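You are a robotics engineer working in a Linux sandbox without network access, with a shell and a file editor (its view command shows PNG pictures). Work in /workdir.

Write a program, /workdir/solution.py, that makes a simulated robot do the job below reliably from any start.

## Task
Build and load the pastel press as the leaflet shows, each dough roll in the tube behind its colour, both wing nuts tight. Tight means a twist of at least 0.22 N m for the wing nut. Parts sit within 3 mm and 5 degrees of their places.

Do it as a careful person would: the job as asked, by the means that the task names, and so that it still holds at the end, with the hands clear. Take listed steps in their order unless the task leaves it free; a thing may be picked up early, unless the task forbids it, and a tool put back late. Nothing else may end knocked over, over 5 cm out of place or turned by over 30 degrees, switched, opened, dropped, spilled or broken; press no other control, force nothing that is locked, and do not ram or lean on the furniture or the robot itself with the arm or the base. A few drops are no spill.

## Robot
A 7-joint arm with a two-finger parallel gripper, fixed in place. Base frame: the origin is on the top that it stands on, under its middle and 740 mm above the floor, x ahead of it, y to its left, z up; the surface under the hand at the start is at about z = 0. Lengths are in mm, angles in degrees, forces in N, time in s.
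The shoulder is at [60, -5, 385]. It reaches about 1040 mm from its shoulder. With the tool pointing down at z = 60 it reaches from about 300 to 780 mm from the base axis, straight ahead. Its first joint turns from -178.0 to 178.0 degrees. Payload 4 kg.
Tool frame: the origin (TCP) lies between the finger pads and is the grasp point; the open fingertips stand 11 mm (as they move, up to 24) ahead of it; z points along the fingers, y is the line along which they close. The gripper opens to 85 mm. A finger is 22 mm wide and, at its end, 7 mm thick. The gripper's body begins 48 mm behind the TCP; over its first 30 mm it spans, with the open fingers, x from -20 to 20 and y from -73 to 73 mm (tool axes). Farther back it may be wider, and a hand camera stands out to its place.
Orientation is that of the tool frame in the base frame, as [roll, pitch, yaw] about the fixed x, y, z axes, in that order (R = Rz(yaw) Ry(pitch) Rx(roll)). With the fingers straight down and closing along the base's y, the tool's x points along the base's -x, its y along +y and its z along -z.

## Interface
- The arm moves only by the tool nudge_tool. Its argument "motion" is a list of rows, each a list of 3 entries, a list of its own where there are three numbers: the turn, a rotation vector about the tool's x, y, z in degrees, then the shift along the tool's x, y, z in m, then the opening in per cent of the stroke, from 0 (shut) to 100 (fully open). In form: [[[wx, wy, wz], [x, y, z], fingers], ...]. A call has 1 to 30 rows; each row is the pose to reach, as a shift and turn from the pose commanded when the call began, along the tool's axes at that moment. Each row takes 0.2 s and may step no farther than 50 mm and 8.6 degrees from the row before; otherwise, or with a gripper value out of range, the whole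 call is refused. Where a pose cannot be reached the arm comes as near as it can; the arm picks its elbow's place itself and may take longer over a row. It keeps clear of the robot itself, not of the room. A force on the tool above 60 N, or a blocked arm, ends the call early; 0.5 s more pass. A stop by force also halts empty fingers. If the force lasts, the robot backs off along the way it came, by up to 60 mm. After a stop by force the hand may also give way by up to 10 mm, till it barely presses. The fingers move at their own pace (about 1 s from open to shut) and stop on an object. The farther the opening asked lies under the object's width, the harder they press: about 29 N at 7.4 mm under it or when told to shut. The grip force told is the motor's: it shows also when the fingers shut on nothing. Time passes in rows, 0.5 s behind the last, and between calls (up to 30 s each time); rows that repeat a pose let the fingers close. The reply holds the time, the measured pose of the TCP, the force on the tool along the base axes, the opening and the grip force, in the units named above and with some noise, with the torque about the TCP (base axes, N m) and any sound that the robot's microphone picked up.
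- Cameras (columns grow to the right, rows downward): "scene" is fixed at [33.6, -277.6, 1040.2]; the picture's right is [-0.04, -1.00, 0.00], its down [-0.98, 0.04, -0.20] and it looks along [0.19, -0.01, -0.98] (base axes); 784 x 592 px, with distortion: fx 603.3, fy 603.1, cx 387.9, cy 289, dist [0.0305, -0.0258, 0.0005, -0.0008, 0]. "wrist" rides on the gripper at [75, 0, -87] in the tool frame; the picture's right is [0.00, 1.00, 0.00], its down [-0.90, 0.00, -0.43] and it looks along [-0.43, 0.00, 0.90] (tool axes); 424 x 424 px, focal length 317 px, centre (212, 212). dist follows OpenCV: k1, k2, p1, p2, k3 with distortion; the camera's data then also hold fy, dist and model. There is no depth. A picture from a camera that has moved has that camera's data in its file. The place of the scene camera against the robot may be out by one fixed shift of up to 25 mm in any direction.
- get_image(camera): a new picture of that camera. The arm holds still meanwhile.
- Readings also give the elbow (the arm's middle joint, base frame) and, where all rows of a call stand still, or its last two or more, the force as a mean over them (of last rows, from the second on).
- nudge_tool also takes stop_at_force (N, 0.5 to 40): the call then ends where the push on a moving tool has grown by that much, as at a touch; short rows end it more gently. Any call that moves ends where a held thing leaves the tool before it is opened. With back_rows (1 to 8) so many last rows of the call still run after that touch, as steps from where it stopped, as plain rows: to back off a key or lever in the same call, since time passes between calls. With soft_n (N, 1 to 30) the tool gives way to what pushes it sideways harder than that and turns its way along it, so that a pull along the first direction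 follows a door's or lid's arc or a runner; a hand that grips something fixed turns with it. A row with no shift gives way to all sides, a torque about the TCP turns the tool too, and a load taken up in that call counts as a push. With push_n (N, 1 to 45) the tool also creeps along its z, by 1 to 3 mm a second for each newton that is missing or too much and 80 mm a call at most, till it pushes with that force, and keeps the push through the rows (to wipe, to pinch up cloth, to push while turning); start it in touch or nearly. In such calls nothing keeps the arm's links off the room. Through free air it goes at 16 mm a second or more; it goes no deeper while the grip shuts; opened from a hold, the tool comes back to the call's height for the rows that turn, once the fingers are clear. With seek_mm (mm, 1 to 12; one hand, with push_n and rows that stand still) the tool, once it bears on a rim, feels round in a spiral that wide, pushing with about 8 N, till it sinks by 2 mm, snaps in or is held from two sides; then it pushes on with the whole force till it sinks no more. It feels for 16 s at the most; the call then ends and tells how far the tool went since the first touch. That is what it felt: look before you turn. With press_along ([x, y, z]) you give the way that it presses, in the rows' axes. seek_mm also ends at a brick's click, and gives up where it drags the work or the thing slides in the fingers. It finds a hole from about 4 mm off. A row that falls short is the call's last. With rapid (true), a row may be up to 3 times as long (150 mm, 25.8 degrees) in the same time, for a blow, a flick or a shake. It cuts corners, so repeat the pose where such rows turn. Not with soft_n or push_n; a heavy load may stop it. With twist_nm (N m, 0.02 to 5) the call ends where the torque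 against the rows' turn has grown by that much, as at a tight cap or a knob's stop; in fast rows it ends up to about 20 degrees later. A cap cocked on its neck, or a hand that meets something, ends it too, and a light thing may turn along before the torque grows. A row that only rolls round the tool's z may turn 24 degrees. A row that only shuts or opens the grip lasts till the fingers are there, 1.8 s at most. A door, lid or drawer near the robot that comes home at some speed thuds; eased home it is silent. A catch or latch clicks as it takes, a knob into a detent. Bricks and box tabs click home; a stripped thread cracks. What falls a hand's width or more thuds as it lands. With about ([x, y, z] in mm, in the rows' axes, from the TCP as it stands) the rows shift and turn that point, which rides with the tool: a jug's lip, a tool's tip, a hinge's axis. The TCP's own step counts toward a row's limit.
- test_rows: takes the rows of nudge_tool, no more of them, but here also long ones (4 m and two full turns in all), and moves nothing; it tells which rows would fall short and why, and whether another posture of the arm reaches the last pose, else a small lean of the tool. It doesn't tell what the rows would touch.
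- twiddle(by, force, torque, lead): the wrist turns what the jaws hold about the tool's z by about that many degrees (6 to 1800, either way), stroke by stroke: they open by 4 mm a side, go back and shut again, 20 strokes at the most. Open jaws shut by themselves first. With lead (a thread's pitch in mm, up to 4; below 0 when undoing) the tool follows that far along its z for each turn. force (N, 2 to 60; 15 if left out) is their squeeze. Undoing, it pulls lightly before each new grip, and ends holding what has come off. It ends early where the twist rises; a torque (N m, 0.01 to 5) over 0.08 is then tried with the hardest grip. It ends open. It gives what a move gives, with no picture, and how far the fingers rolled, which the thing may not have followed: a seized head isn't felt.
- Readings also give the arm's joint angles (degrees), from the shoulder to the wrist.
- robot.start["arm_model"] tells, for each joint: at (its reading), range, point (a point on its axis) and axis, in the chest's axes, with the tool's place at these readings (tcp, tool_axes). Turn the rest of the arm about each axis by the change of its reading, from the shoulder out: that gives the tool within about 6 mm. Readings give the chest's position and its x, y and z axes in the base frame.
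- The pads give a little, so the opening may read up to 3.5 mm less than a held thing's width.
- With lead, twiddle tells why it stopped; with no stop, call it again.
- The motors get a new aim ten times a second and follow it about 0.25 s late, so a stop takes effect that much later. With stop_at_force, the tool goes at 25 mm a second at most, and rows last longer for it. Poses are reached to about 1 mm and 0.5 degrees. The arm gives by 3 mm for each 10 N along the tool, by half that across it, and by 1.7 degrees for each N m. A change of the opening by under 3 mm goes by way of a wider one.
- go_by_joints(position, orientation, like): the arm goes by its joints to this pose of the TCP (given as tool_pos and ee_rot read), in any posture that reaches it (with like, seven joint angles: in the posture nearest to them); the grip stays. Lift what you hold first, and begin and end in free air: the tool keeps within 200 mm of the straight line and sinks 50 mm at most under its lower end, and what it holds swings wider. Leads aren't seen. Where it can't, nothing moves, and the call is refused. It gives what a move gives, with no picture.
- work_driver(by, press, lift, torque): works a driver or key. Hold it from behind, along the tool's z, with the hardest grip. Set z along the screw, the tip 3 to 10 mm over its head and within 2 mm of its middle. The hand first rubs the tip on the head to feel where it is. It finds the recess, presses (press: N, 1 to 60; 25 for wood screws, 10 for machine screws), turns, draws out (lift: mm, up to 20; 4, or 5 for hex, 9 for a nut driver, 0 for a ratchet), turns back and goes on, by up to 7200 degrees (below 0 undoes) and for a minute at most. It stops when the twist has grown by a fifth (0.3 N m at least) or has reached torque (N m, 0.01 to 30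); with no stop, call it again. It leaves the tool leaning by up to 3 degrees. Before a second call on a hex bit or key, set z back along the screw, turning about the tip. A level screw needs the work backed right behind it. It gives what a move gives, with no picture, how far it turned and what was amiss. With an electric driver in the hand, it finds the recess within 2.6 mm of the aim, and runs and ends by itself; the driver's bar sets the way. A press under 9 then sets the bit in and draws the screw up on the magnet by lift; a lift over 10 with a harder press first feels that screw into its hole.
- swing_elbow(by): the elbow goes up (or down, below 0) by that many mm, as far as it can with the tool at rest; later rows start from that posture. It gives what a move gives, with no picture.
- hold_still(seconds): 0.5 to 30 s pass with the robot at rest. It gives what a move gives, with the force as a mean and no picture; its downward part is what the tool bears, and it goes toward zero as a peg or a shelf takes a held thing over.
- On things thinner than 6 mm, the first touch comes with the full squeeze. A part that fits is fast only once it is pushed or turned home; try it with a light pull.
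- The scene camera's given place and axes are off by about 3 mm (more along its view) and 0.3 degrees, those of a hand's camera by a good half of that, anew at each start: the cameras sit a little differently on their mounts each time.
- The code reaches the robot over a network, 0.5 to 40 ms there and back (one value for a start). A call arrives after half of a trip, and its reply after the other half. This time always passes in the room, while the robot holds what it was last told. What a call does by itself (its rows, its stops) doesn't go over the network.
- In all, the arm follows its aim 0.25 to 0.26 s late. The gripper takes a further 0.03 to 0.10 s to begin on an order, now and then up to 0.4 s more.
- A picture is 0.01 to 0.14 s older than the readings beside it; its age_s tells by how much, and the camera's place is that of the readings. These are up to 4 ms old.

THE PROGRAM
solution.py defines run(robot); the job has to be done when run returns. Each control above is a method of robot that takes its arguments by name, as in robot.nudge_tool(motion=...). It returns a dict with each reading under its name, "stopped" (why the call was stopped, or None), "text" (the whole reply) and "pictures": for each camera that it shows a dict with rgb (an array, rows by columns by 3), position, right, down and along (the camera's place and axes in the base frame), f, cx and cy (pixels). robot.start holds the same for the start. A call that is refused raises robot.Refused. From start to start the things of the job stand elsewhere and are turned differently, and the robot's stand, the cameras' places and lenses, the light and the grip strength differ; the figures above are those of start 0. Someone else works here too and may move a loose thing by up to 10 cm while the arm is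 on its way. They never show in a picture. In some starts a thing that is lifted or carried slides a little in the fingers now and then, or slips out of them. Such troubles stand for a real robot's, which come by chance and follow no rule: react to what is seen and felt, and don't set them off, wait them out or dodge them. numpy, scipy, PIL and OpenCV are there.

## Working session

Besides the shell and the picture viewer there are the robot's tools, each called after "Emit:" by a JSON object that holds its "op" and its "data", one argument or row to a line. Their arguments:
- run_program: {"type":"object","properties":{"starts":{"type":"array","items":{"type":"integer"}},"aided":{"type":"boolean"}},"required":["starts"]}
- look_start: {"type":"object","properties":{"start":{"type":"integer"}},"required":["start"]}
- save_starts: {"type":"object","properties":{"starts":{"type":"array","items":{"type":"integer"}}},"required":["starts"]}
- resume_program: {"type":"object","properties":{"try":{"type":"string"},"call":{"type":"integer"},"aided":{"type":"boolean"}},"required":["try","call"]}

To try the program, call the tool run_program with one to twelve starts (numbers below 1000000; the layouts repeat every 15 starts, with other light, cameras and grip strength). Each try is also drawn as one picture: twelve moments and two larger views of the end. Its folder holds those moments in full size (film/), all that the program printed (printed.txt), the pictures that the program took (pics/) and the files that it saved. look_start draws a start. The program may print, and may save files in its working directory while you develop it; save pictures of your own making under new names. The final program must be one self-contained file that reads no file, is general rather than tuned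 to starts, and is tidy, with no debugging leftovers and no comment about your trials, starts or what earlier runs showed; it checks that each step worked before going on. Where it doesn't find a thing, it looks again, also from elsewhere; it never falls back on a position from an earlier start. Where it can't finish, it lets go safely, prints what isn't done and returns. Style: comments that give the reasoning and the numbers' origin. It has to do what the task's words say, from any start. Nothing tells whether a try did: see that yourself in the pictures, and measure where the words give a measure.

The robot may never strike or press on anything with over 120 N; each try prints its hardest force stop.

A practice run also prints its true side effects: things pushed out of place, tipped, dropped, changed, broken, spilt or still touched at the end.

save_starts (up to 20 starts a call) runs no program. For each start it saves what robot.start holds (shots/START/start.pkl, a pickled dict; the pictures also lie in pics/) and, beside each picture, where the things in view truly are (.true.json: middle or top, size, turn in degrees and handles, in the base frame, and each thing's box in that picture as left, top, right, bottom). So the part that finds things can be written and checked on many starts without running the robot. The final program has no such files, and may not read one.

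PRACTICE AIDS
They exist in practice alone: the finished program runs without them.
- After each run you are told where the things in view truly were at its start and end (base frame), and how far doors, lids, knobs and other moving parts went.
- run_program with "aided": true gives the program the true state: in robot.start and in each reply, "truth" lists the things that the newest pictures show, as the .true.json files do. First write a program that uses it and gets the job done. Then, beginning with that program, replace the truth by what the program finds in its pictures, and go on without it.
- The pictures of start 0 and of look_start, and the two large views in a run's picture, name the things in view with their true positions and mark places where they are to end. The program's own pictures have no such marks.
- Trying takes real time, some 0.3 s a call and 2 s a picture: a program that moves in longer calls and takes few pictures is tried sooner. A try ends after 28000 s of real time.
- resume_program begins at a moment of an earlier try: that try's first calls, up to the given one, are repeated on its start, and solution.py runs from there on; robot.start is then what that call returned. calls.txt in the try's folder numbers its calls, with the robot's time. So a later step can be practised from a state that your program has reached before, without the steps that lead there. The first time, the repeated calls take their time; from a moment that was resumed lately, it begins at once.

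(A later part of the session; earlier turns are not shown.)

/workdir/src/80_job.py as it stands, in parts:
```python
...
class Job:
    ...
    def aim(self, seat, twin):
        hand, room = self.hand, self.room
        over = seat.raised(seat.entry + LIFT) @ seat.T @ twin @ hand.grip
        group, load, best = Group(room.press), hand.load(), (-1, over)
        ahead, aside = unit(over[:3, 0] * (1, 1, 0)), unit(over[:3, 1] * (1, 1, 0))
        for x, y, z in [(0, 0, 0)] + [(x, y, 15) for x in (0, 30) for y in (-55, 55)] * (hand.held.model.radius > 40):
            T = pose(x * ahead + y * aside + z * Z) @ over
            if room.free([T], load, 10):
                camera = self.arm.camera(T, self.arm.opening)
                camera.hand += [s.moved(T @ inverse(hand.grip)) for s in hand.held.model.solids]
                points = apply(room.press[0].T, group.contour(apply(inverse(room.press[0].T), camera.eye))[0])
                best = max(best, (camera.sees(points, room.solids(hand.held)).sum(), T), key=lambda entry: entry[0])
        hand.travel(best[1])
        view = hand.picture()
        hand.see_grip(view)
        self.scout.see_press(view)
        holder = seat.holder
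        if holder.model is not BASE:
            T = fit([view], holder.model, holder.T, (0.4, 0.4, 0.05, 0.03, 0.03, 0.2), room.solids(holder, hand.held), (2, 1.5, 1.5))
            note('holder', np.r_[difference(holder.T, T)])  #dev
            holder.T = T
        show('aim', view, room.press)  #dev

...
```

```bash
cd /workdir && cat src/55_room.py src/60_finding.py src/62_clutter.py
```

```text
# ---------------------------------------------------------------------------
# The room: what stands where, whether the hand fits, and ways from pose to pose.
# ---------------------------------------------------------------------------

SAFE_LEVEL = BOARD_TOP + STUD_TOP + 25    # over the studs, wherever the press may have been put

# The robot's own stand: plate, pedestal, pole with its flange, and the arm's column.
STAND = [box((-95, 122), (-133, 217), (67, 101)), cylinder(113, (0, 67)),
         cylinder(45, (100, 1500), -58, 170), cylinder(50, (100, 440), 60, 0)]
TABLE = box((-3000, 3000), (-3000, 3000), (-100, 0))
# In the board's frame. Till they are seen, leaflets are taken to lean back from 50 mm behind it all along.
WALL = box((-1500, 1500), (345, 500), (0, 1500))
LEAFLETS = box((-1500, 1500), (0, 340), (-250, 0)).moved(shift(0, 165, 0) @ turn(X, 53))


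def clustered(points, spare):
    """The points and their spare room in bunches of 12 neighbours, with a ball round each bunch."""
    bunches, pending = [], [np.arange(len(points))]
    while pending:
        members = pending.pop()
        if len(members) <= 12:
            bunches.append(np.resize(members, 12))
        else:
            order = members[np.argsort(points[members, np.ptp(points[members], axis=0).argmax()])]
            pending += np.split(order, [12 * -(-len(order) // 24)])
    points, spare = points[bunches], spare[bunches]
    middles = points.mean(1)
    return points, spare, middles, (np.linalg.norm(points - middles[:, None], axis=2) + spare).max(1)


@lru_cache(maxsize=None)
def hand_bunches(opening):
    fingers = np.vstack([s.surface(4.5) for s in finger_solids(opening)])
    body = np.vstack([s.surface(10.0 if s.half[2] < 50 else 25.0) for s in body_solids(opening)])
    # The body's measures are less sure than the fingers', and its points lie farther apart: 4 mm spare.
    return clustered(np.vstack([fingers, body]), np.r_[np.zeros(len(fingers)), np.full(len(body), 4.0)])


@lru_cache(maxsize=None)
def part_bunches(model):
    return clustered(model.surface, np.zeros(len(model.surface)))


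class Load:
    """The hand at one opening and what it holds, as bunches of points in the tool frame."""

    def __init__(self, opening, thing=None, grip=None):
        self.thing, bunches = thing, hand_bunches(round(opening))
        if thing is not None:
            points, spare, middles, radii = part_bunches(thing.model)
            carried = apply(inverse(grip), points), spare, apply(inverse(grip), middles), radii
            bunches = map(np.concatenate, zip(bunches, carried))
        self.points, self.spare, self.middles, self.radii = bunches

    def lowest(self, T):
        return (self.points.reshape(-1, 3) @ T[2, :3]).min() + T[2, 3]


class Room:
    def __init__(self, kinematics):
        self.kinematics = kinematics
        self.fixed = STAND + [TABLE]
        self.things = []
        self.board = self.rack = self.clutter = None
        self.press = []         # the base, and the parts that have been put on it

    def set_board(self, T):
        self.things = [t for t in self.things if t is not self.board]
        self.board = Thing(BOARD, T)
        self.things.append(self.board)
        self.fixed = STAND + [TABLE, WALL.moved(T), LEAFLETS.moved(T)]

    def set_clutter(self, clutter):
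        self.clutter = clutter
        self.fixed[-1] = clutter

    def move_press(self, T):
        motion = T @ inverse(self.press[0].T)
        for thing in self.press:
            thing.T = motion @ thing.T

    def levels(self, points, *but):
        """The height of what lies under each point, be it the table or a flat part."""
        heights = np.zeros(len(points))
        for thing in self.things:
            if thing not in but and thing.model.radius > 40:
                slab = thing.solids()[0]
                x, y, z = (slab.T[:3, i] for i in range(3))
                top = slab.T[:3, 3] + z * np.sign(z[2]) * slab.half[2]
                level = top[2] - (points - top)[:, :2] @ z[:2] / z[2]
                on = np.c_[points[:, :2], level] - top
                over = (np.abs(on @ x) < slab.half[0]) & (np.abs(on @ y) < slab.half[1])
                heights = np.where(over, np.maximum(heights, level), heights)
        return heights

    def in_rack(self, thing):
        """Whether the thing stands in one of the rack's holes, which go right through."""
        if self.rack is None or abs(thing.T[2, 2]) < 0.9 or thing.model.name not in RACK_ROWS:
            return False
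        x, y, _ = np.abs(apply(inverse(self.rack.T), thing.middle))
        return np.hypot(np.abs(x - np.array(RACK_COLUMNS)).min(), min(y, abs(y - RACK_ROWS["tube"]))) < 6

    def rack_top(self, thing):
        return self.rack.solids() if self.in_rack(thing) else []

    def solids(self, *but):
        return [s for t in self.things if t not in but for s in t.solids()]

    def gaps(self, poses, load, but, reach):
        """The room between the load at these poses and each solid that comes within reach of it."""
        poses = np.array(poses)
        axes, places = poses[:, :3, :3].transpose(0, 2, 1), poses[:, None, :3, 3]
        middles = load.middles @ axes + places
        flat = np.ascontiguousarray(middles.reshape(-1, 3).T)
        low, high, radii = flat.min(1), flat.max(1), np.tile(load.radii, len(poses))
        for solid in self.fixed + self.solids(load.thing, *but):
            middle = solid.T[:3, 3]
            outside = np.maximum(np.maximum(low - middle, middle - high), 0)
            if math.sqrt(outside @ outside) < solid.radius + reach + 30:
                i, k = np.divmod(np.flatnonzero(solid.distance(flat.T) - radii < reach), len(load.radii))
                if len(i):
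                    points = load.points[k] @ axes[i] + places[i]
                    yield (solid.distance(points.reshape(-1, 3)) - load.spare[k].ravel()).min()

    def gap(self, T, load, *but):
        """The room round the load, up to 10 mm."""
        return min([10, *self.gaps([T], load, but, 10)])

    def clear(self, poses, load, margin, *but):
        return all(gap >= margin for gap in self.gaps(poses, load, but, margin))

    def free(self, poses, load, margin, *but):
        return all(self.kinematics.slack(T) > 0 for T in poses) and self.clear(poses, load, margin, *but)

    def swing(self, A, B, step):
        """Poses from A to B with the joints turning evenly, which keeps them within their limits."""
        a, b = self.kinematics.shape(A), self.kinematics.shape(B)
        if a is None or b is None:
            return straight(A, B, step)
        fine = [self.kinematics.tool(q) for q in np.linspace(a, b, 12)]
        longest = max(max(np.linalg.norm(move) / step, np.linalg.norm(rotation) / 7.5)
                      for move, rotation in map(difference, fine, fine[1:]))
        return [self.kinematics.tool(q) for q in np.linspace(a, b, int(11 * longest) + 2)[1:]]

    def way_up(self, T, load, level=SAFE_LEVEL):
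        """Corners of a way from T to where the load is over that level, or None."""
        rise = level - load.lowest(T)
        if rise <= 0:
            return [T]
        margin = min(self.gap(T, load), 8) - 1
        outward = heading(T[:3, 3] - self.kinematics.shoulder)
        # Straight up; else slanting, as close to the shoulder or far from it; else out from under
        # something first.
        for level_first, aside in ((0, 0), (0, 50), (0, 110), (1, 40), (1, 90), (1, 150)):
            for bearing in (0, 180, 45, -45, 90, -90, 135, -135)[:8 if aside else 1]:
                side = pose(apply(turn(Z, outward + bearing), aside * X))
                corners = [T] + [side @ T] * level_first + [shift(0, 0, rise) @ side @ T]
                if self.free(corners[-1:], load, 10) and all(self.free(straight(A, B, 14), load, margin)
                                                             for A, B in zip(corners, corners[1:])):
                    return corners
        return None

    def way(self, A, B, load, step):
        """Poses from A to B that keep the load clear of everything, or None."""
        if difference(A, B)[0] @ difference(A, B)[0] < 150 ** 2 or min(load.lowest(A), load.lowest(B)) > SAFE_LEVEL:
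            direct = self.swing(A, B, 20)
            if self.clear(direct, load, 12):
                return self.swing(A, B, step)
        for level in SAFE_LEVEL + np.array([0, 60, 120]):
            up, down = self.way_up(A, load, level), self.way_up(B, load, level)
            if up and down and self.clear(self.swing(up[-1], down[-1], 25), load, 8):
                # The arm cuts corners by what it lags, a row or two, so each corner is held.
                poses = [P for C, D in zip(up, up[1:]) for P in straight(C, D, 25) + [D]]
                poses += self.swing(up[-1], down[-1], step) + [down[-1]]
                return poses + [P for C, D in zip(down[::-1], down[-2::-1]) for P in straight(C, D, 25) + [D]]
        return None


# ---------------------------------------------------------------------------
# Finding: colours tell where a part may be, and its edges tell whether it is.
# ---------------------------------------------------------------------------

COLOURS = {RACK: ("rack",), BASE: ("green",), SLAB: ("white",), BLOCK: ("walnut",), BAR: ("steel",),
           TUBE: ("brass",), ROLL: DOUGH, RAM: ("black",), NUT: ("steel",)}
WOODS = ("board", "rack", "walnut")
GROUND = WOODS + ("green",)
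NUT_TOP = np.vstack([circle(0, 0, NUT_HEIGHT, r, 3)[0] for r in (7, 10)]
                    + [line((12 * side, 0, 20), (22 * side, 0, 22), 1)[0] for side in (-1, 1)])
LABEL = box((-80, 80), (-9.5, 9.5), (-1, 1))    # the strip with the colour chips


def stance(model, rotation):
    """The pose in which the part, turned like that, rests on z = 0 with its middle over the origin."""
    T = rotation @ pose(-model.middle)
    return shift(0, 0, -apply(T, model.surface)[:, 2].min()) @ T


# The ways a part can rest, each with the turn about the vertical after which it looks the same.
# A ram lies on its head's rim and its stem's end, 3.5 mm lower over 26 mm: 7.7 degrees.
STANCES = {model: [(stance(model, np.eye(4)), 0 if model.is_round else 180)] for model in COLOURS}
STANCES[TUBE].append((stance(TUBE, turn(Y, 90)), 180))
STANCES[ROLL].append((stance(ROLL, turn(Y, 90)), 180))
STANCES[RAM] += [(stance(RAM, turn(Y, 180)), 0), (stance(RAM, turn(Y, 82.3)), 360)]


def colours_of(thing):
    return (thing.colour,) if thing.colour else COLOURS[thing.model]


class Map:
    """A level grid of places, for pooling what several views show."""

    def __init__(self, T, x, y, step):
        self.T, self.step = T, step
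        u, v = np.meshgrid(np.arange(*x, step), np.arange(*y, step))
        self.places = apply(T, np.dstack([u, v, 0 * u]))

    def cells(self, points):
        """Row and column of the places nearest to the points."""
        corner = apply(inverse(self.T), self.places[0, 0])
        return np.round((apply(inverse(self.T), points) - corner)[..., 1::-1] / self.step).astype(int)

    def holds(self, point):
        cell = self.cells(point)
        return (cell >= 0).all() and (cell < self.places.shape[:2]).all()

    def pool(self, views, hidden, colours, z):
        """The mean likeness at that height over the views, and where any of them sees it.

        Views agree on a place only if it is in the thing, so this is about its cross-section.
        """
        total, count = np.zeros((2,) + self.places.shape[:2], np.float32)
        for view, mask in zip(views, hidden):
            pixels = view.project(self.places + z * Z)
            seen = view.inside(pixels) & (view.sample(pixels, mask) == 0)
            total += seen * view.sample(pixels, view.likeness(colours))
            count += seen
        return total / np.maximum(count, 1), count > 0

    def match(self, layers, yaws, count):
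        """The best places and yaws for a pattern: [(picture, solid, weight in it, weight round it)]."""
        reach = int((max(np.linalg.norm(s.T[:2, 3]) + np.hypot(*s.half[:2]) for _, s, _, _ in layers) + 15) / self.step)
        u, v = np.meshgrid(*[np.arange(-reach, reach + 1) * self.step] * 2)
        scores = []
        for yaw in yaws:
            score = 0
            for picture, solid, inside, around in layers:
                grid = apply(turn(Z, -yaw), np.dstack([u, v, 0 * u])) + solid.T[2, 3] * Z
                distance = solid.distance(grid)
                inner, ring = distance < 0, (distance > 3) & (distance < 15)
                kernel = inside * inner / inner.sum() + around * ring / ring.sum()
                score += cv2.filter2D(picture, -1, kernel.astype(np.float32), borderType=cv2.BORDER_CONSTANT)
            scores.append(score)
        best, turned = np.max(scores, 0), np.argmax(scores, 0)
        peaks = np.argwhere((best == ndimage.maximum_filter(best, int(20 / self.step) | 1)) & (best > 0.15))
        peaks = sorted(map(tuple, peaks), key=lambda i: -best[i])[:count]
        return [flat_pose(*self.places[i][:2], 0, heading(self.T[:3, 0]) + yaws[turned[i]]) for i in peaks]


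def find_board(views):
    """The pose of the wooden board on the green table, or None."""
    grid = Map(np.eye(4), (-700, 1100), (-1000, 1000), 8)
    hidden = [view.cover(view.hand + STAND) for view in views]
    wood, green = (grid.pool(views, hidden, colours, BOARD_TOP)[0] for colours in (WOODS, ("green",)))
    found = []
    # The floor is of wood too, but has no green round it. What is hidden counts neither way.
    for T in grid.match([(wood, BOARD.solids[0], 0.7, -1), (green, BOARD.solids[0], -0.3, 0.5)], range(0, 180, 2), 5):
        T = fit(views, BOARD, T, (15, 15, 0.01, 0.01, 0.01, 2), STAND, (12, 8, 5, 3, 2, 1.5))
        inner, outer = (apply(T, BOARD.points * (1 + s / 380, 1 + s / 115, 1)) for s in (-8, 8))
        borders = [v.sample(v.project(inner), v.likeness(WOODS)) * v.sample(v.project(outer), v.likeness(("green",)))
                   * v.sees(outer) for v in views]
        found.append((np.max(borders, 0).mean(), T))
    share, T = max(found, key=lambda entry: entry[0], default=(0, None))
    if share < 0.4:
        return None
    # Its y is to point away from the robot, to the leaflets.
    return T if apply(inverse(T), (0, 0, 0))[1] < 0 else T @ turn(Z, 180)


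def colour_match(views, thing, others):
    """How well the part's colour fills its outline and stays within it, up to 1."""
    fill, spill = [], []
    for view in views:
        own = view.cover(thing.solids())
        if own.any():
            free = cv2.dilate(view.cover(view.hand + others), np.ones((3, 3))) == 0
            likeness = view.likeness(colours_of(thing))
            fill.append(likeness[free & (cv2.erode(own, np.ones((3, 3))) > 0)])
            ring = cv2.dilate(own, np.ones((13, 13))) > cv2.dilate(own, np.ones((5, 5)))
            spill.append(likeness[free & ring])
    if not fill:
        return 0.0
    fill, spill = (np.concatenate(part).sum() / (sum(map(len, part)) + 10) for part in (fill, spill))
    # The base is the table's colour, and the rack nearly the board's.
    return fill - (0 if thing.model in (BASE, RACK) else spill)


class Finder:
    """Finds parts in views, given what is known of the room."""

    def __init__(self, room):
        self.room = room

    def others(self, thing):
        return STAND + self.room.solids(thing, self.room.board, self.room.rack)

    def facing(self, views, thing):
        """The views that show some of the thing."""
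        points = apply(thing.T, thing.model.surface[::7])
        return [v for v in views if v.sees(points, STAND).mean() > 0.25]

    def underside(self, thing):
        """The thing's lowest points, and the levels of what lies under them."""
        points = apply(thing.T, thing.model.surface)
        if thing.model.radius > 40:
            low = points[thing.model.surface[:, 2] < 0.5]
        else:
            low = points[points[:, 2] < points[:, 2].min() + 1.5]
        return low, np.full(len(low), BOARD_TOP) if self.room.in_rack(thing) else self.room.levels(low, thing)

    def rested(self, thing):
        """The thing's pose set on what lies under it, and how far from that it may be."""
        low, levels = self.underside(thing)
        if thing.model.radius > 40 and (np.ptp(levels) > 1 or thing.model is BASE):
            return thing.T, (6, 6, 3, 4, 4, 6)
        rest = min((rest for rest, _ in STANCES[thing.model]), key=lambda R: abs(R[2, 2] - thing.T[2, 2]))
        along = thing.T @ inverse(rest)
        T = flat_pose(*thing.middle[:2], np.median(levels), heading(along[:3, 0])) @ rest
        # Only a lying part can well bridge two levels.
        bridging = np.ptp(levels) > 1 and abs(T[2, 2]) < 0.5
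        return T, (6, 6, 3, 8, 8, 10) if bridging else (6, 6, 0.4, 0.3, 0.3, 10)

    def leanings(self, model, seed):
        """The poses in which a long part may rest there: flat, or tipped over an edge under it."""
        low, levels = self.underside(Thing(model, seed))
        low = np.c_[low[:, :2] - seed[:2, 3], np.ones(len(low))]
        downhill = unit(-(levels - levels.mean()) @ low[:, :2])
        poses = []
        # Its underside is the plane over all these levels that is lowest at its weight, which is
        # tried 8 mm to either side as its place is not sure yet.
        for weight in (-8 * downhill, 8 * downhill):
            gx, gy, z = optimize.linprog([*weight, 1], -low, -levels, bounds=[(-0.5, 0.5)] * 2 + [(0, 99)]).x
            T = pose((*seed[:2, 3], z)) @ turn(np.degrees(np.arctan([gy, -gx, 0]))) @ pose(axes=seed[:3, :3])
            if not poses or np.abs(T - poses[0]).max() > 0.05:
                poses.append(T)
        return poses

    def refine(self, views, thing, reaches=(5, 3, 2, 1.5, 1.5)):
        """Fits the thing to the views; gives how well it then matches them, up to 1."""
        others = self.others(thing)
        for stage in (reaches[:-2], reaches[-2:]):
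            T, spread = self.rested(thing)
            thing.T = fit(views, thing.model, T, spread, others + self.room.rack_top(thing), stage)
        return self.score(views, thing)

    def score(self, views, thing):
        others = self.others(thing)
        edges = support(views, thing.model, thing.T, others + self.room.rack_top(thing))[0]
        return edges * np.sqrt(max(colour_match(views, thing, others), 0))

    def seeds(self, views, model, colours, grid, count):
        """Rough level poses where these colours lie in the model's shape."""
        hidden = [cv2.dilate(v.cover(v.hand + self.others(None)), np.ones((5, 5))) for v in views]
        if model is BASE:
            label, chips = (grid.pool(views, hidden, c, PLATE_TOP + 5)[0] for c in (DOUGH, DOUGH[:3]))
            labels = grid.match([(label, LABEL, 0.6, -0.6), (chips, LABEL, 1, -1.5)], range(0, 180, 3), count)
            return [T @ turn(Z, flip) @ shift(0, -CHIP_Y, 0) for T in labels for flip in (0, 180)]
        if model is RACK:
            # In warm light its wood is much like the board's, but its row of tubes stands out.
            wood, brass = grid.pool(views, hidden, colours, 18)[0], grid.pool(views, hidden, ("brass",), 40)[0]
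            row = box((-89, 89), RACK_ROWS["tube"] + np.array([-11, 11]), (-1, 1))
            return grid.match([(wood, RACK.solids[0], 1, -1), (brass, row, 2, -3)], range(0, 360, 3), count)
        if model.radius > 40:
            picture = grid.pool(views, hidden, colours, model.size[2])[0]
            return grid.match([(picture, model.solids[0], 1, -1)], range(0, 180, 3), count)
        # Whichever way a small part rests on the table, board or rack, one of these heights cuts it.
        # Round it there is table or wood, unlike round the drawings on the leaflets.
        picture = np.max([grid.pool(views, hidden, colours, z)[0] for z in (12, 20, 30)], 0)
        ground, seen = grid.pool(views, hidden, GROUND, BOARD_TOP)
        disc = cylinder(10, (-1, 1))
        spots = grid.match([(picture, disc, 1, -0.7), (seen - ground, disc, 0, -0.6)], [0], count)
        if self.room.rack and model in (TUBE, ROLL):
            holes = [self.room.rack.T @ shift(x, RACK_ROWS[model.name], -BOARD_TOP) for x in RACK_COLUMNS]
            spots += [T for T in holes if grid.holds(T[:3, 3])]
        return spots

    def centred(self, views, model, colours, seed, rest, period):
        """The pose near the seed at which a small part, resting like that, is fullest of its colour."""
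        offsets = np.array([(x, y, 0) for x in range(-14, 15, 2) for y in range(-14, 15, 2)])
        start = self.rested(Thing(model, seed @ rest))[0]
        hand = [cv2.dilate(v.cover(v.hand + self.others(None)), np.ones((3, 3))) for v in views]
        # Its shaded sides may have lost their colour, but they aren't table or wood either.
        maps = [np.where(mask, 0.6, v.likeness(colours) + 1 - v.likeness(GROUND)) for v, mask in zip(views, hand)]
        # A nut's sides mirror what it lies on; only its top looks like steel.
        points = NUT_TOP if model is NUT else model.surface[::len(model.surface) // 90 + 1]
        best = -1, start
        for yaw in range(0, period or 1, 12):
            T = moved_about(start, seed[:3, 3], np.r_[0, 0, 0, 0, 0, yaw])
            pixels = [v.project(apply(T, points) + offsets[:, None]) for v in views]
            fill = sum(np.where(v.inside(p), v.sample(p, m), 0.6).mean(1) for v, p, m in zip(views, pixels, maps))
            if fill.max() > best[0]:
                best = fill.max(), pose(offsets[fill.argmax()]) @ T
        return best[1]

    def candidates(self, views, model, colour, grid, count):
        """Things of that model and colour as the views show them, with their scores, the best first."""
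        colours, found = colours_of(Thing(model, None, colour)), []
        for seed in self.seeds(views, model, colours, grid, count):
            showing = self.facing(views, Thing(model, seed))
            if not showing:
                continue
            if model.radius > 40:
                poses = self.leanings(model, seed)
            else:
                poses = [self.centred(showing, model, colours, seed, *stance) for stance in STANCES[model]]
            things = [Thing(model, T, colour) for T in poses]
            tried = [(self.refine(showing, thing, (7, 5, 3, 2, 1.5, 1.5)), thing) for thing in things]
            score, thing = max(tried, key=lambda entry: entry[0])
            # A chance likeness seldom falls on one of the rack's holes.
            found.append((score * (1.4 if self.room.in_rack(thing) else 1), thing))
        return sorted(found, key=lambda entry: -entry[0])


class Clutter:
    """What else stands on the table, such as leaflets and cloths: whatever hides its green in all views."""

    radius = 3000.0

    def __init__(self, views, room):
        self.T = room.board.T
        self.grid = Map(self.T, (-840, 840), (-600, 350), 6)
        ground = np.zeros(self.grid.places.shape[:2], bool)
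        for view in views:
            pixels = view.project(self.grid.places)
            known = cv2.dilate(view.cover(STAND + room.solids()), np.ones((7, 7)))
            bare = np.maximum(view.likeness(("green",)), known) * (1 - view.cover(view.hand))
            ground |= view.inside(pixels) & (view.sample(pixels, bare) > 0.5)
        # Green in a leaflet's drawings is no table, and a stain of paint is no obstacle.
        self.ground = ndimage.binary_closing(ndimage.binary_opening(ground, iterations=1), iterations=3)
        y = apply(inverse(self.T), self.grid.places)[..., 1]
        # Behind the board stand leaflets that lean back at 50 degrees, up to 250 mm; a heap of cloth is 70.
        behind = np.cumsum(~self.ground & (y > 135), 0) > 0
        depth = ndimage.maximum_filter1d(np.cumsum(behind, 0) * self.grid.step, 9, axis=1)
        self.heights = np.maximum(np.minimum(1.35 * depth, 270), 70 * (~self.ground & (y <= 135)))
        above = np.arange(0, 330, self.grid.step) >= self.heights[..., None]
        self.clearance = (ndimage.distance_transform_edt(above) - 0.5) * self.grid.step

    def distance(self, points):
        cells = np.c_[self.grid.cells(points), np.round(points[:, 2] / self.grid.step).astype(int)]
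        return self.clearance[tuple(np.clip(cells, 0, np.array(self.clearance.shape) - 1).T)]

    def is_bare(self, points):
        """Whether the table or the board was seen under each point."""
        return self.ground[tuple(np.clip(self.grid.cells(points), 0, np.array(self.ground.shape) - 1).T)]
```

```bash
cd /workdir && cat src/65_hand.py src/70_looking.py
```

```text
# ---------------------------------------------------------------------------
# The hand: moving through the room with or without a part.
# ---------------------------------------------------------------------------

class Hand:
    def __init__(self, arm, room):
        self.arm, self.room = arm, room
        self.held = None        # the thing between the fingers
        self.grip = None        # the tool's pose in that thing's frame

    def load(self):
        return Load(self.arm.opening, self.held, self.grip)

    def travel(self, T):
        """Goes to a pose in free air, round whatever is known to be in the way."""
        arm = self.arm
        for attempt in range(3):
            if attempt or self.drift() > 25:
                self.straighten()
            way = self.room.way(arm.aim, T, self.load(), 32 if self.held else 45)
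            if way is None:
                raise Trouble("no free way")
            if arm.follow(way):
                return
            note('travel short', arm.stopped, arm.joints)  #dev
            if arm.stopped:
                raise Trouble(arm.stopped)
        raise Trouble("the arm can't get there")

    def drift(self):
        """How far the arm's posture is from the one that the ways are planned with."""
        planned = self.room.kinematics.joints(self.arm.T)
        return 0 if planned is None else (np.abs(planned - self.arm.joints) * (0, 0, 0.55, 0, 0.55, 0, 1)).max()

    def straighten(self):
        """Takes the planned posture again, high up, since the tool may stray meanwhile."""
        corners = self.room.way_up(self.arm.aim, self.load(), SAFE_LEVEL + 50)
        note('straighten', self.arm.joints, corners is not None)  #dev
        if corners and all(self.arm.line(T) for T in corners[1:]):
            try:
                self.arm.by_joints(corners[-1])
            except self.arm.robot.Refused:
                pass            # the present posture has to do

    def feel(self, T, force, step):
        """Goes straight to T, that many mm a row; False if it met something with that force first."""
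        if self.arm.line(T, step, stop_at_force=force):
            return True
        note('feel', self.arm.stopped, self.arm.force, difference(T, self.arm.T)[0])  #dev
        if not self.arm.stopped:
            raise Trouble("the arm can't get there")
        return False

    def go(self, T, step=12.0):
        """Goes straight to T, where nothing should be in the way."""
        if not self.arm.line(T, step):
            raise Trouble(self.arm.stopped or "the arm can't get there")

    def picture(self):
        """A picture from the hand camera, in which what the hand holds counts as part of the hand."""
        view = self.arm.picture()
        if self.held:
            self.held.T = view.tool @ inverse(self.grip)
            view.hand = view.hand + self.held.solids()
        return view

    def see_grip(self, view):
        """Measures how the part lies in the fingers; False if it isn't seen there."""
        thing, tool = self.held, view.tool
        hand, view.hand = view.hand, hand_in_view(tool, self.arm.opening)
        # Between flat pads it can only slide along them, and swing about the line that joins them.
        # One that was taken askew may also have turned to lie flat against them.
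        roll = 0.5 + abs(angle_between(thing.T[:3, 2], tool[:3, 1]) - 90)
        fits = [fit([view], thing.model, thing.T, spread, (), reaches, tool[:3, :3], apply(tool, (0, 0, 12)))
                for spread, reaches in (((0.7, 0.3, 0.4, 0.3, 0.7, 0.3), (4, 3, 2, 1.5, 1.5)),
                                        ((4, 0.5, 4, roll, 6, roll), (18, 13, 9, 6, 4, 3, 2, 1.5, 1.5)))]
        scores = [support([view], thing.model, T)[0] for T in fits]
        best = int(scores[1] > scores[0] + 0.04)
        note('in hand', np.round(scores, 2), *(np.r_[difference(tool @ shift(0, 0, 12), T @ inverse(thing.T) @ tool @ shift(0, 0, 12))] for T in fits))  #dev
        thing.T = fits[best]
        show('hand', view, [thing])  #dev
        seen = scores[best] > 0.3 and colour_match([view], thing, []) > 0.15
        view.hand = hand
        if seen:
            self.grip = inverse(thing.T) @ tool
        return seen


# ---------------------------------------------------------------------------
# Looking: where to hold the camera, and keeping track of where the things are.
# ---------------------------------------------------------------------------

# What there is to find, large parts first, since they hide and carry the small ones.
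PARTS = ([(model, None) for model in (BASE, RACK, BLOCK, BAR, SLAB)] + [(TUBE, None)] * 4
         + [(ROLL, colour) for colour in DOUGH] + [(RAM, None)] * 4 + [(NUT, None)] * 2)
# A part that is there scores 0.5 to 0.9, a chance likeness seldom over 0.4.
SURE, LIKELY = 0.5, 0.3
OVERVIEW = 390.0        # from this far a picture spans 520 mm, and a roll is 12 pixels thick
CLOSE = 210.0           # the fingertips are then still 75 mm from what is looked at
# Places in the board's frame: those that cover its surroundings, and those between and beyond them.
SURVEY = ((300, 40), (0, 40), (-300, 40), (-300, -160), (0, -160), (300, -160))
WIDER = ((500, -200), (500, 100), (150, 110), (-150, 110), (-500, 100), (-500, -200), (-150, -260), (150, -260))


class Scout:
    def __init__(self, hand):
        self.hand, self.arm, self.room = hand, hand.arm, hand.room
        self.finder = Finder(self.room)

    def look(self, points, distance, hiding=(), unlike=(), wrist=None):
        """A picture of the points from as steeply as will do, or None.

        It is taken from another side than the views in unlike, and with the last joint near wrist.
        """
        kinematics, target = self.room.kinematics, np.mean(points, 0)
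        now, options = self.arm.joints, []
        sides = [unit(view.eye - target) for view in unlike]
        for lean in (0, 12, 24, 36, 48):
            for bearing in range(0, 360, 30) if lean else [0]:
                eye = pose(target) @ turn(Z, bearing) @ turn(Y, lean) @ shift(0, 0, distance)
                alike = sum(max(36 - angle_between(eye[:3, 2], side), 0) for side in sides)
                for roll in range(0, 360, 30):
                    T = eye @ turn(Z, roll) @ turn(X, 180) @ inverse(MOUNT)
                    slack = kinematics.slack(T)
                    if slack > 4:
                        q = kinematics.joints(T)
                        effort = 0.04 * np.abs(q - now).max() if wrist is None else 0.3 * abs(q[6] - wrist)
                        options.append((lean + 2 * alike + effort + 0.4 * max(20 - slack, 0), T))
        load, best = self.hand.load(), (np.inf, None)
        for cost, T in sorted(options, key=lambda option: option[0]):
            if cost >= best[0]:
                break
            camera = self.arm.camera(T, self.arm.opening)
            if self.hand.held:
                camera.hand += [s.moved(T @ inverse(self.hand.grip)) for s in self.hand.held.model.solids]
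            cost += 80 * (1 - camera.sees(points, hiding).mean())
            if cost < best[0] and self.room.free([T], load, 15) and self.room.way_up(T, load):
                best = cost, T
        if best[1] is None:
            return None
        self.hand.travel(best[1])
        return self.hand.picture()

    def overview(self, places):
        """Pictures from high over these places, but for those that the robot stands on."""
        places = [p for p in places if STAND[0].distance(np.r_[p[:2], 85]) > 15]
        views = [self.look(np.array([p]), OVERVIEW) for p in places]
        return [view for view in views if view]

    def on_board(self, spots):
        return [apply(self.room.board.T, (x, y, 0)) for x, y in spots]

    def find_the_board(self):
        """Sets the board from the scene camera's pictures, moving the arm aside if it hides it."""
        arm = self.arm
        view = View(arm.robot.start["pictures"]["scene"])
        # The wrist may start near its limit, where turning either way would look the same to the plans.
        arm.line(arm.aim @ turn(Z, 0.4 * arm.joints[6]))
        for bearing in (35, -35, 0, None):
            view.tone -= colour_cast([view])
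            T = find_board([view])
            if T is not None:
                return self.room.set_board(T)
            if bearing is not None:
                # Higher than anything on the table, and too close in to meet the wall.
                arm.follow(self.room.swing(arm.aim, turn(Z, bearing) @ shift(380, 0, 380) @ turn(X, 180), 40))
                view = arm.picture("scene")
        raise Trouble("the board isn't to be seen")

    def survey(self):
        """Finds everything, and how the hand camera sits on its mount."""
        room = self.room
        self.find_the_board()
        views = self.overview(self.on_board(SURVEY))
        self.arm.cast = colour_cast(views)
        for view in views:
            view.tone -= self.arm.cast
        T = find_board(views)
        if T is not None:
            room.set_board(T)
        self.take_stock(views, SURE)
        if room.press:
            views += self.calibrate(views)
            self.take_stock(views, SURE)
        if self.missing():
            views += self.overview(self.on_board(WIDER))
            self.take_stock(views, LIKELY)
        room.set_clutter(Clutter(views, room))
        show('survey', views, room.things)  #dev

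    def missing(self):
        parts = list(PARTS)
        for thing in self.room.things[:]:
            if (thing.model, thing.colour) in parts:
                parts.remove((thing.model, thing.colour))
        return parts

    def whole_map(self):
        return Map(self.room.board.T, (-720, 720), (-420, 280), 3)

    def take_stock(self, views, least):
        """Adds the missing parts that the views show with at least that score."""
        room, missing = self.room, self.missing()
        for model, colour in dict.fromkeys(missing):
            wanted = missing.count((model, colour))
            for score, thing in self.finder.candidates(views, model, colour, self.whole_map(), wanted + 3):
                if wanted and score > least and self.is_new(thing):
                    note('found', thing, round(score, 2))  #dev
                    room.things.append(thing)
                    room.rack = thing if model is RACK else room.rack
                    room.press = [thing] if model is BASE else room.press
                    wanted -= 1

    def is_new(self, thing, *but):
        """Whether the thing's place isn't taken by something known."""
        core = apply(thing.T, thing.model.middle + 0.5 * (thing.model.surface[::5] - thing.model.middle))
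        solids = STAND + self.room.solids(self.room.board, self.room.rack, *but)
        return np.mean(np.min([solid.distance(core) for solid in solids], 0) < 0) < 0.2

    def around_press(self, wrists):
        """Views of the press from different sides, with the last joint near these angles."""
        base, views = self.room.press[0], []
        points = apply(base.T, [(x, y, z) for x in STUDS for y, z in ((-55, 10), (55, 10), (0, STUD_TOP))])
        for wrist in wrists:
            view = self.look(points, 300, STAND, views, wrist)
            views += [view] if view else []
        return views

    def calibrate(self, survey):
        """Fits the camera's mount to the large parts, seen with the hand turned well apart."""
        room = self.room
        views = self.around_press((-100, 0, 100))
        large = [t for t in room.things if t.model.radius > 40 and t is not room.board]
        spreads = [self.finder.rested(thing)[1] for thing in large]
        self.arm.correction = calibrate(survey + views, large + [room.board], spreads + [(3, 3, 0.2, 0.05, 0.05, 1)])
        note('mount', *difference(np.eye(4), self.arm.correction), 'base', desc(room.press[0].T))  #dev
        for thing in room.things:
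            if thing.model.radius < 40:
                self.finder.refine(self.finder.facing(survey + views, thing), thing)
        return views

    def look_at(self, thing, unlike=()):
        points = apply(thing.T, thing.model.surface)
        points = points[points[:, 2] > points[:, 2].max() - 8]
        return self.look(points[::len(points) // 40 + 1], CLOSE + 0.7 * thing.model.radius, self.finder.others(thing), unlike)

    def confirm(self, thing):
        """Whether close views from two sides show the thing about where it is believed to be."""
        views = []
        for _ in range(2):
            view = self.look_at(thing, views)
            views += [view] if view else []
            if not views or self.finder.refine(views, thing, (9, 6, 4, 2, 1.5, 1.5)) < LIKELY:
                note('not confirmed', thing)  #dev
                show('unconfirmed', views, [thing])  #dev
                return False
        note('confirmed', thing, self.finder.score(views, thing))  #dev
        return self.finder.score(views, thing) > SURE - 0.1

    def search(self, model, colour, near=None):
        """Looks for a part, first round a place, then all over the table; it is added to the room."""
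        rounds = [self.on_board(SURVEY), self.on_board(WIDER)]
        if near is not None:
            rounds.insert(0, [near * (1, 1, 0) + side * 60 * self.room.board.T[:3, 0] for side in (-1, 1)])
        views, tried = [], []
        for places in rounds:
            views += self.overview(places)
            for score, thing in self.finder.candidates(views, model, colour, self.whole_map(), 6)[:3]:
                note('candidate', thing, round(score, 2), desc(thing.T))  #dev
                if score > LIKELY - 0.1 and self.is_new(thing) and all(np.linalg.norm(thing.middle - p) > 4 for p in tried):
                    tried.append(thing.middle)
                    self.room.things.append(thing)
                    if self.confirm(thing):
                        return thing
                    self.room.things.remove(thing)
        raise Trouble(f"the {Thing(model, None, colour)} isn't to be found")

    def locate(self, thing):
        """Brings the thing's pose up to date, wherever it has got to."""
        before = thing.T
        if not self.confirm(thing):
            thing.T = before
            self.room.things.remove(thing)
            try:
                found = self.search(thing.model, thing.colour, thing.middle)
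                self.room.things.remove(found)
                thing.T = found.T
            finally:
                self.room.things.append(thing)

    def fit_press(self, views, free):
        """The press's pose in the views and its support; unless free, it only slides on the table."""
        room, group = self.room, Group(self.room.press)
        others = STAND + room.solids(room.board, room.rack, self.hand.held, *room.press)
        spread = (3, 3, 1.5, 1.5, 1.5, 2) if free else (3, 3, 0.05, 0.02, 0.02, 2)
        T = fit(views, group, room.press[0].T, spread, others, (7, 5, 3, 2, 1.5, 1.5))
        return T, support(views, group, T, others)[0]

    def see_press(self, view):
        """Follows small shifts of the press; False if it has rocked or been moved."""
        (T, score), (rocked, better) = (self.fit_press([view], free) for free in (False, True))
        note('press', round(score, 2), round(better, 2), np.r_[difference(self.room.press[0].T, T)], np.r_[difference(self.room.press[0].T, rocked)])  #dev
        if score < 0.4 or better > score + 0.06 and angle_between(T[:3, 2], rocked[:3, 2]) > 0.4:
            return False
        self.room.move_press(T)
        return True

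    def measure_press(self):
        """Takes the press's pose anew from several sides, after finding it again if need be."""
        room = self.room
        for _ in range(2):
            views = self.around_press((None, None))
            T, score = self.fit_press(views, True)
            note('measure press', round(score, 2), desc(T))  #dev
            if score > 0.45:
                return room.move_press(T)
            base, things = room.press[0], room.things
            room.things = [t for t in things if t not in room.press]
            try:
                room.move_press(self.search(BASE, None, base.middle).T)
            finally:
                room.things = things
        raise Trouble("the press isn't to be found")
```

```bash
cd /workdir && cat src/75_gripping.py; cat dev/log.py dev/build.sh
```

```text
# ---------------------------------------------------------------------------
# Gripping: which grip lets the hand take a part here and leave it there.
# ---------------------------------------------------------------------------

HOVER = 65.0            # this far back from a grip, the part is in the middle of the picture
LIFT = 28.0             # takes any part clear of the rack, or of what it leans on
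# Costs of grips count about one for each degree that the hand leans at both ends of the way.
EASY = 60.0
DETOUR = 25.0           # setting a part down on the way to change the grip


class Face:
    """Where the pads bear on a part: either side of it along y, on a patch of its x and z.

    The fingers stay over floor, to clear the table and the part's seat. They are asked to close
    by squeeze more than the width. Long parts may be held off their middle by the offsets.
    """

    def __init__(self, width, half, z, floor, squeeze=8.0, offsets=(0,), yaw=0):
        self.width, self.floor, self.squeeze, self.offsets, self.yaw = width, floor, squeeze, offsets, yaw
        self.middle = np.array([0, 0, np.mean(z)])
        patch = np.meshgrid(np.linspace(-half, half, 7), [0], np.linspace(z[0] + 0.5, z[1] - 0.5, 12))
        self.patch = np.stack(patch, -1).reshape(-1, 3)

    def grip(self, tilt, floors):
        """The tool's pose, leaning by tilt, that has most of the patch on the pads, and that share."""
        tip, axes = fingertip(self.width), turn(Y, 180 - tilt)[:3, :3]
        spots = np.array([(x, 0, tip - depth) for depth in range(2, 15) for x in range(-8, 9, 2)])
        origins = self.middle - spots @ axes.T
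        on_pad = (self.patch - origins[:, None]) @ axes
        shares = ((np.abs(on_pad[..., 0]) < PAD_HALF + 0.5) & (on_pad[..., 2] < tip)).mean(1)
        corners = origins[:, None] + np.array([(-PAD_HALF, 0, tip), (PAD_HALF, 0, tip)]) @ axes.T
        for up, level in floors:
            shares *= (corners @ up).min(1) >= level
        best = np.argmax(shares - 0.004 * np.abs(spots[:, 0]) + 0.002 * spots[:, 2])
        return pose(origins[best], axes), shares[best]


# A part goes into the press held by its first face. The second only gets it out of a corner.
FACES = {
    SLAB: [Face(50, 11, (5, 16), 5.5, offsets=range(-60, 61, 15))],
    BLOCK: [Face(44, 11, (4, 22), 4, offsets=range(-72, 73, 18))],
    BAR: [Face(30, 11, (3, 16), 3, offsets=range(-72, 73, 18))],
    TUBE: [Face(22, 2, (36, 55), 28)],
    ROLL: [Face(15, 2, (26, 38), 24, squeeze=3.0)],     # about 12 N, so as not to dent it
    RAM: [Face(22, 2, (26, 40), 20), Face(15, 2, (3, 21), 3)],
    NUT: [Face(22, 2, (1, NUT_HEIGHT), 2.5), Face(48, 2, (11, 20), 11.5, yaw=90)],
}


def twins(model, T):
    """Poses in which a part fills the same space; a lying one keeps its y level."""
    if not model.is_round:
        return [T, T @ turn(Z, 180)]
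    if abs(T[2, 2]) > 0.9:
        return [T @ turn(Z, spin) for spin in range(0, 360, 15)]
    T = T @ turn(Z, heading(-T[2, :2]))
    return [T] if model is RAM else [T, T @ shift(0, 0, model.size[2]) @ turn(X, 180)]


class Seat:
    """Where a part is to go: at an offset from a holder, into which it slides for the last entry mm.

    It is let go drop mm short of there.
    """

    def __init__(self, holder, offset, entry=0.0, drop=0.0):
        self.holder, self.offset, self.entry, self.drop = holder, offset, entry, drop

    @property
    def T(self):
        return self.holder.T @ self.offset

    def raised(self, height):
        """The motion that takes the part from its seat to that height over it."""
        return pose(self.holder.T[:3, 2] * height)


class Grip:
    """A way to take a part: the part's pose, the tool's pose in it, and how far to open for it."""

    def __init__(self, face, T, G, opening):
        self.face, self.T, self.G, self.opening = face, T, G, opening


class Planner:
    def __init__(self, arm, room):
        self.arm, self.room = arm, room
        self.memory = {}        # of costs, while nothing in the room changes

    def remembered(self, cost, thing, face, tool, G, *more):
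        key = cost, thing, tool.round(3).tobytes(), G.round(3).tobytes()
        if key not in self.memory:
            self.memory[key] = cost(thing, face, tool, G, *more)
        return self.memory[key]

    def strain(self, T):
        """A cost for leaning, for a slanting view, and for joints near their limits."""
        lean = angle_between(T[:3, 2], -Z)
        slack = self.room.kinematics.slack(T) if lean < 62 else 0
        if slack <= 0:
            return np.inf
        return 0.6 * lean + 0.2 * angle_between(T[:3, :3] @ MOUNT[:3, 2], -Z) + 0.6 * max(20 - slack, 0)

    def crowding(self, tool, load, *but):
        """A cost for things close beside the hand; what is just under the fingers doesn't count."""
        return 3 * max(9 - self.room.gap(shift(0, 0, 7) @ tool, load, *but), 0)

    def pick_cost(self, thing, face, tool, G):
        """The cost of gripping with the tool there, and the opening to come with."""
        room, carried = self.room, Load(face.width, thing, G)
        lifted = [shift(0, 0, height) @ tool for height in (0, LIFT / 2, LIFT)]
        if room.free(lifted, Load(face.width), 0.8, thing):
            approach = [tool @ shift(0, 0, -back) for back in (0, 10, 24, 42, HOVER)]
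            for play, cost in ((7.0, 0), (3.5, 8)):
                load = Load(face.width + 2 * play)
                if room.free(approach, load, 1.5) and room.way_up(approach[-1], load) and room.way_up(lifted[-1], carried):
                    return cost + self.crowding(tool, load, thing), face.width + 2 * play
        return np.inf, None

    def place_cost(self, thing, face, tool, G, seat):
        """The cost of leaving the thing in its seat with the tool there."""
        room, opened = self.room, Load(face.width + 9)
        descent = [seat.raised(height) @ tool for height in np.linspace(seat.drop, seat.entry + LIFT, 6)]
        retreat = [descent[0] @ shift(0, 0, -back) for back in (0, 10, 24, 45)]
        if (room.free(descent, Load(face.width), 0.8, thing) and room.free(retreat, opened, 0.8, thing)
                and room.way_up(descent[-1], Load(face.width, thing, G)) and room.way_up(retreat[-1], opened)):
            return self.crowding(descent[0], opened, thing)
        return np.inf

    def best_place(self, thing, face, G, seat, limit=np.inf):
        """The best twin of the seated pose for that grip, as (cost, turn from the seat), if under the limit."""
        best = limit, None
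        # A leaning hand feels its way into a seat less well than an upright one.
        options = [(1.5 * self.strain(seat.raised(seat.drop) @ T @ G), T) for T in twins(thing.model, seat.T)]
        for cost, T in sorted(options, key=lambda option: option[0]):
            if cost >= best[0]:
                break
            cost += self.remembered(self.place_cost, thing, face, T @ G, G, seat)
            if cost < best[0]:
                best = cost, inverse(seat.T) @ T
        return best

    def grips(self, model, face, stances, rough):
        """Grips that keep the fingers off the ground in these poses of the part, with their costs."""
        floors = []
        for T in stances:
            up = twins(model, T)[0][2, :3]
            floor = min(face.floor, 3.5) if rough and not model.is_round and face.yaw == 0 else face.floor
            floors.append((Z, floor) if up[2] > 0.9 else (up, (model.surface @ up).min() + 2))
        tilts = (0, 10, 20, 30, 38, 45, 52, 65, 80, 90, 105, 120, 130, 140, 150, 180) if model.is_round else range(-48, 49, 8)
        # Just to be moved, a flat part may be taken with the pads a little askew on its sides.
        rolls = (0, -6, 6, -10, 10) if rough and model.radius > 40 else (0,)
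        for tilt in tilts:
            known = []
            # On uneven ground the fingers have to stay higher.
            for more in (0, 2.5, 5):
                G, share = face.grip(tilt, [(up, level + more) for up, level in floors])
                if share < 0.4 or any(np.allclose(G, other) for other in known):
                    continue
                known.append(G)
                for offset, roll, flip in product(face.offsets, rolls[:1 if more else None],
                                                  (0, 180) if model.is_round and tilt % 180 else (0,)):
                    askew = shift(offset, 0, 3.5 + face.width / 2 * np.sin(np.radians(abs(roll)))) @ turn(X, roll)
                    H = turn(Z, face.yaw) @ askew @ shift(0, 0, -3.5) @ G @ turn(Z, flip)
                    blind = not rough and not self.shows_slip(model, H)
                    yield 25 * (1 - share) + more + 0.35 * abs(offset) + 5 * abs(roll) + 30 * blind, H

    def shows_slip(self, model, G):
        """Whether the camera sees an end or a hole of the part in that grip, which tell how far it slid."""
        camera = Camera(G @ MOUNT, self.arm.lens.focal, self.arm.lens.centre, self.arm.lens.size)
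        points = model.points[(np.abs(model.tangents[:, 0]) < 0.7) & (model.points[:, 2] > model.size[2] - 1)]
        # The fingers and the palm hide what lies beyond the grip.
        ahead = apply(inverse(G), points)[:, 0] > -PAD_HALF
        return model.radius < 40 or (ahead & camera.inside(camera.project(points), 15)).sum() >= 8

    def plan(self, thing, seat, limit=np.inf):
        """The best grip to take the thing to the seat with, as (cost, grip), if under the limit."""
        model, rough = thing.model, seat.holder is self.room.board
        best, poses, goals = (limit, None), twins(model, thing.T), twins(model, seat.raised(seat.drop) @ seat.T)
        options = []
        for face in FACES[model][:None if rough else 1]:
            for cost, G in self.grips(model, face, (thing.T, seat.T), rough):
                # A nut is turned about the tool's own axis.
                if cost < limit and (rough or model is not NUT or G[2, 2] < -0.9999):
                    least = 1.5 * min(self.strain(T @ G) for T in goals)
                    if cost + least < limit:
                        picks = sorted(((self.strain(T @ G), T) for T in poses), key=lambda pick: pick[0])
                        options.append((cost + least + picks[0][0], cost, least, face, G, picks))
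        for bound, cost, least, face, G, picks in sorted(options, key=lambda option: option[0]):
            if bound >= best[0]:
                break
            placing = None
            for strain, T in picks:
                if cost + strain + (placing or least) >= best[0]:
                    break
                picking, opening = self.remembered(self.pick_cost, thing, face, T @ G, G)
                if opening:
                    placing = placing or self.best_place(thing, face, G, seat)[0]
                    total = cost + strain + picking + placing
                    total += 0.01 * np.abs(self.room.kinematics.joints(T @ G) - self.arm.joints).max()
                    if total < best[0]:
                        best = total, Grip(face, T, G, opening)
        return best

    def spots(self, thing, rest, period):
        """Seats on the bare table or board with plenty of room round them, the handiest first."""
        room, model = self.room, thing.model
        places = Map(room.board.T, (-520, 521), (-280, 121), 20).places.reshape(-1, 3)
        solids = room.fixed[:len(STAND)] + room.fixed[-1:] + room.solids(thing, room.board)
        free = np.min([s.distance(places * (1, 1, 0) + z * Z) for s in solids for z in (14, 80)], 0)
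        # The arm is at its ease 450 mm from its shoulder.
        out = np.linalg.norm((places - room.kinematics.shoulder)[:, :2], axis=1)
        costs = np.abs(out - 450) + 0.15 * np.linalg.norm(places - thing.middle, axis=1) - 2 * np.minimum(free, model.radius + 70)
        taken = []
        for place in places[np.argsort(costs)[:300]]:
            if len(taken) < 5 and all(np.linalg.norm(place - other) > 70 for other in taken):
                seats = []
                for yaw in range(0, period or 1, 30):
                    T = flat_pose(*place[:2], 0, heading(place) + yaw) @ rest
                    points = apply(T, model.surface)
                    rim = np.vstack([points + apply(turn(Z, a), 12 * X) for a in range(0, 360, 90)])
                    levels = room.levels(rim, thing)
                    points += levels.max() * Z
                    if (np.ptp(levels) < 0.5 and levels.max() < BOARD_TOP + 2 and room.clutter.is_bare(rim).all()
                            and min(s.distance(points).min() for s in solids) > 25):
                        seats.append(Seat(room.board, inverse(room.board.T) @ shift(0, 0, levels.mean()) @ T))
                taken += [place] * bool(seats)
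                yield from seats

    def onward(self, thing, stop, seat, limit):
        """The cost of going on from a stop to the seat; a part that lies there may be stood up first."""
        here, thing.T = thing.T, stop.T
        cost = self.plan(thing, seat, limit)[0]
        if abs(stop.T[2, 2]) < 0.9:
            cost = min(cost, self.detour(thing, seat, STANCES[thing.model][0], cost)[0])
        thing.T = here
        return cost

    def detour(self, thing, seat, stance, limit):
        """The best stop on the table in that stance, as (cost, grip, stop), if under the limit."""
        best = limit, None, None
        for n, stop in enumerate(self.spots(thing, *stance)):
            if best[0] < DETOUR + EASY and best[1] or n >= (6 if best[0] < np.inf else 24):
                break
            # Setting a part down on the table asks for no precision, so that leg counts less.
            first, grip = self.plan(thing, stop, (best[0] - DETOUR) / 0.3)
            if grip:
                first = DETOUR + 0.3 * first
                cost = first + self.onward(thing, stop, seat, best[0] - first)
                if cost < best[0] - 1:
                    best = cost, grip, stop
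        return best

    def choose(self, thing, seat):
        """(cost, grip, where to): the seat, or a stop on the table where the grip can be changed."""
        self.memory = {}
        best = *self.plan(thing, seat), seat
        # The wrist turns a part over by a quarter at a time, so a ram on its head is laid down first.
        for stance in STANCES[thing.model]:
            if best[0] > EASY and stance[0][2, 2] > -0.9 and (best[2] is seat):
                best = min(best, self.detour(thing, seat, stance, best[0]), key=lambda option: option[0])
        return best


# ---- development only ----
import pickle as _pickle, time as _time, os as _os, traceback as _tb
np.set_printoptions(precision=2,suppress=True,linewidth=200)
_S={'n':0,'t':0,'k':0}
def desc(T): return '%s yaw %.2f tilt %s'%(T[:3,3],heading(T[:3,0]),np.degrees(T[:2,2]))
def note(*a):
    with open('notes.txt','a') as f: print(_S['n'],'t%.0f'%_S['t'],*[('%.2f'%x if isinstance(x,float) else x) for x in a],file=f)
def show(tag,views,things):
    views=views if isinstance(views,list) else [views]; ims=[]
    for v in views:
        s=2; im=cv2.resize(np.clip(v.rgb,0,255).astype('u1'),None,fx=s,fy=s,interpolation=cv2.INTER_CUBIC)
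        for t in things:
            P,px,n=v.contour(t.model,t.T,[q for u in things if u is not t for q in u.solids()])
            if not len(P): continue
            o,w=v.find_edges(px,n,1.5)
            for p,oo,ww in zip(px,o,w):
                q=np.round((p+0.5)*s-0.5).astype(int)
                im[q[1]:q[1]+2,q[0]:q[0]+2]=(0,255,0) if ww>0 and abs(oo)<0.5 else ((255,255,0) if ww>0 and abs(oo)<1.2 else (255,0,0))
        ims.append(im)
    if ims:
        while len(ims)>3 and len(ims)%3: ims.append(0*ims[0])
        cv2.imwrite('s%04d_%s.jpg'%(_S['n'],tag),np.vstack([np.hstack(ims[i:i+3]) for i in range(0,len(ims),3)])[...,::-1])
class _Log:
    def __init__(s,r):
        s._r=r; s.start=r.start; s.Refused=r.Refused; s.f=open('log.pkl','wb'); s.txt=open('log.txt','w')
        s._put('start',{},r.start)
    def _put(s,name,kw,rep):
        _pickle.dump((_S['n'],name,kw,rep),s.f); s.f.flush(); _S['t']=rep.get('t',_S['t'])
        k={a:b for a,b in kw.items() if a!='motion'}
        if 'motion' in kw: k['rows']=len(kw['motion']); m=kw['motion'][-1]; k['last']=[np.round(m[0],1).tolist(),np.round(np.array(m[1])*1000,2).tolist(),round(m[2],1)]
        t=' | '.join(l for l in rep['text'].split('\n') if not l.startswith(('chest','elbow','joints allow')))
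        print(_S['n'],name,k,'=>',t,file=s.txt,flush=True)
    def __getattr__(s,name):
        f=getattr(s._r,name)
        def g(**kw):
            try: rep=f(**kw)
            except s.Refused as e:
                _S['n']+=1; print(_S['n'],name,'REFUSED',e,file=s.txt,flush=True); raise
            _S['n']+=1; s._put(name,kw,rep); return rep
        return g
_run=run
def run(robot):
    t0=_time.time(); c0=_time.process_time()
    try: _run(_Log(robot))
    except Exception:
        note(_tb.format_exc()); print(_tb.format_exc()[-600:])
    note('END real %.0f cpu %.0f'%(_time.time()-t0,_time.process_time()-c0))
#!/bin/bash
# build.sh [extra dev files]: solution.py from src; without extras it is the final file, free of the dev lines
cd /workdir
if [ $# -gt 0 ]; then cat src/[0-9]*.py "$@" > solution.py; else cat src/[0-9]*.py | grep -v '  #dev$' > solution.py; fi
python3 - <<'P'
import re
s=open('/workdir/solution.py').read()
open('/workdir/solution.py','w').write(re.sub(r'\n{4,}','\n\n\n',s).rstrip('\n')+'\n')
P
python3 -m py_compile solution.py
```

```bash
cd /workdir && sed -i 's/\* (hand.held.model.radius > 40):/* int(hand.held.model.radius > 40):/' src/80_job.py && dev/build.sh dev/log.py && ls start0/pics
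```

```text
000_scene.json
000_scene.png
000_wrist.json
000_wrist.png
```

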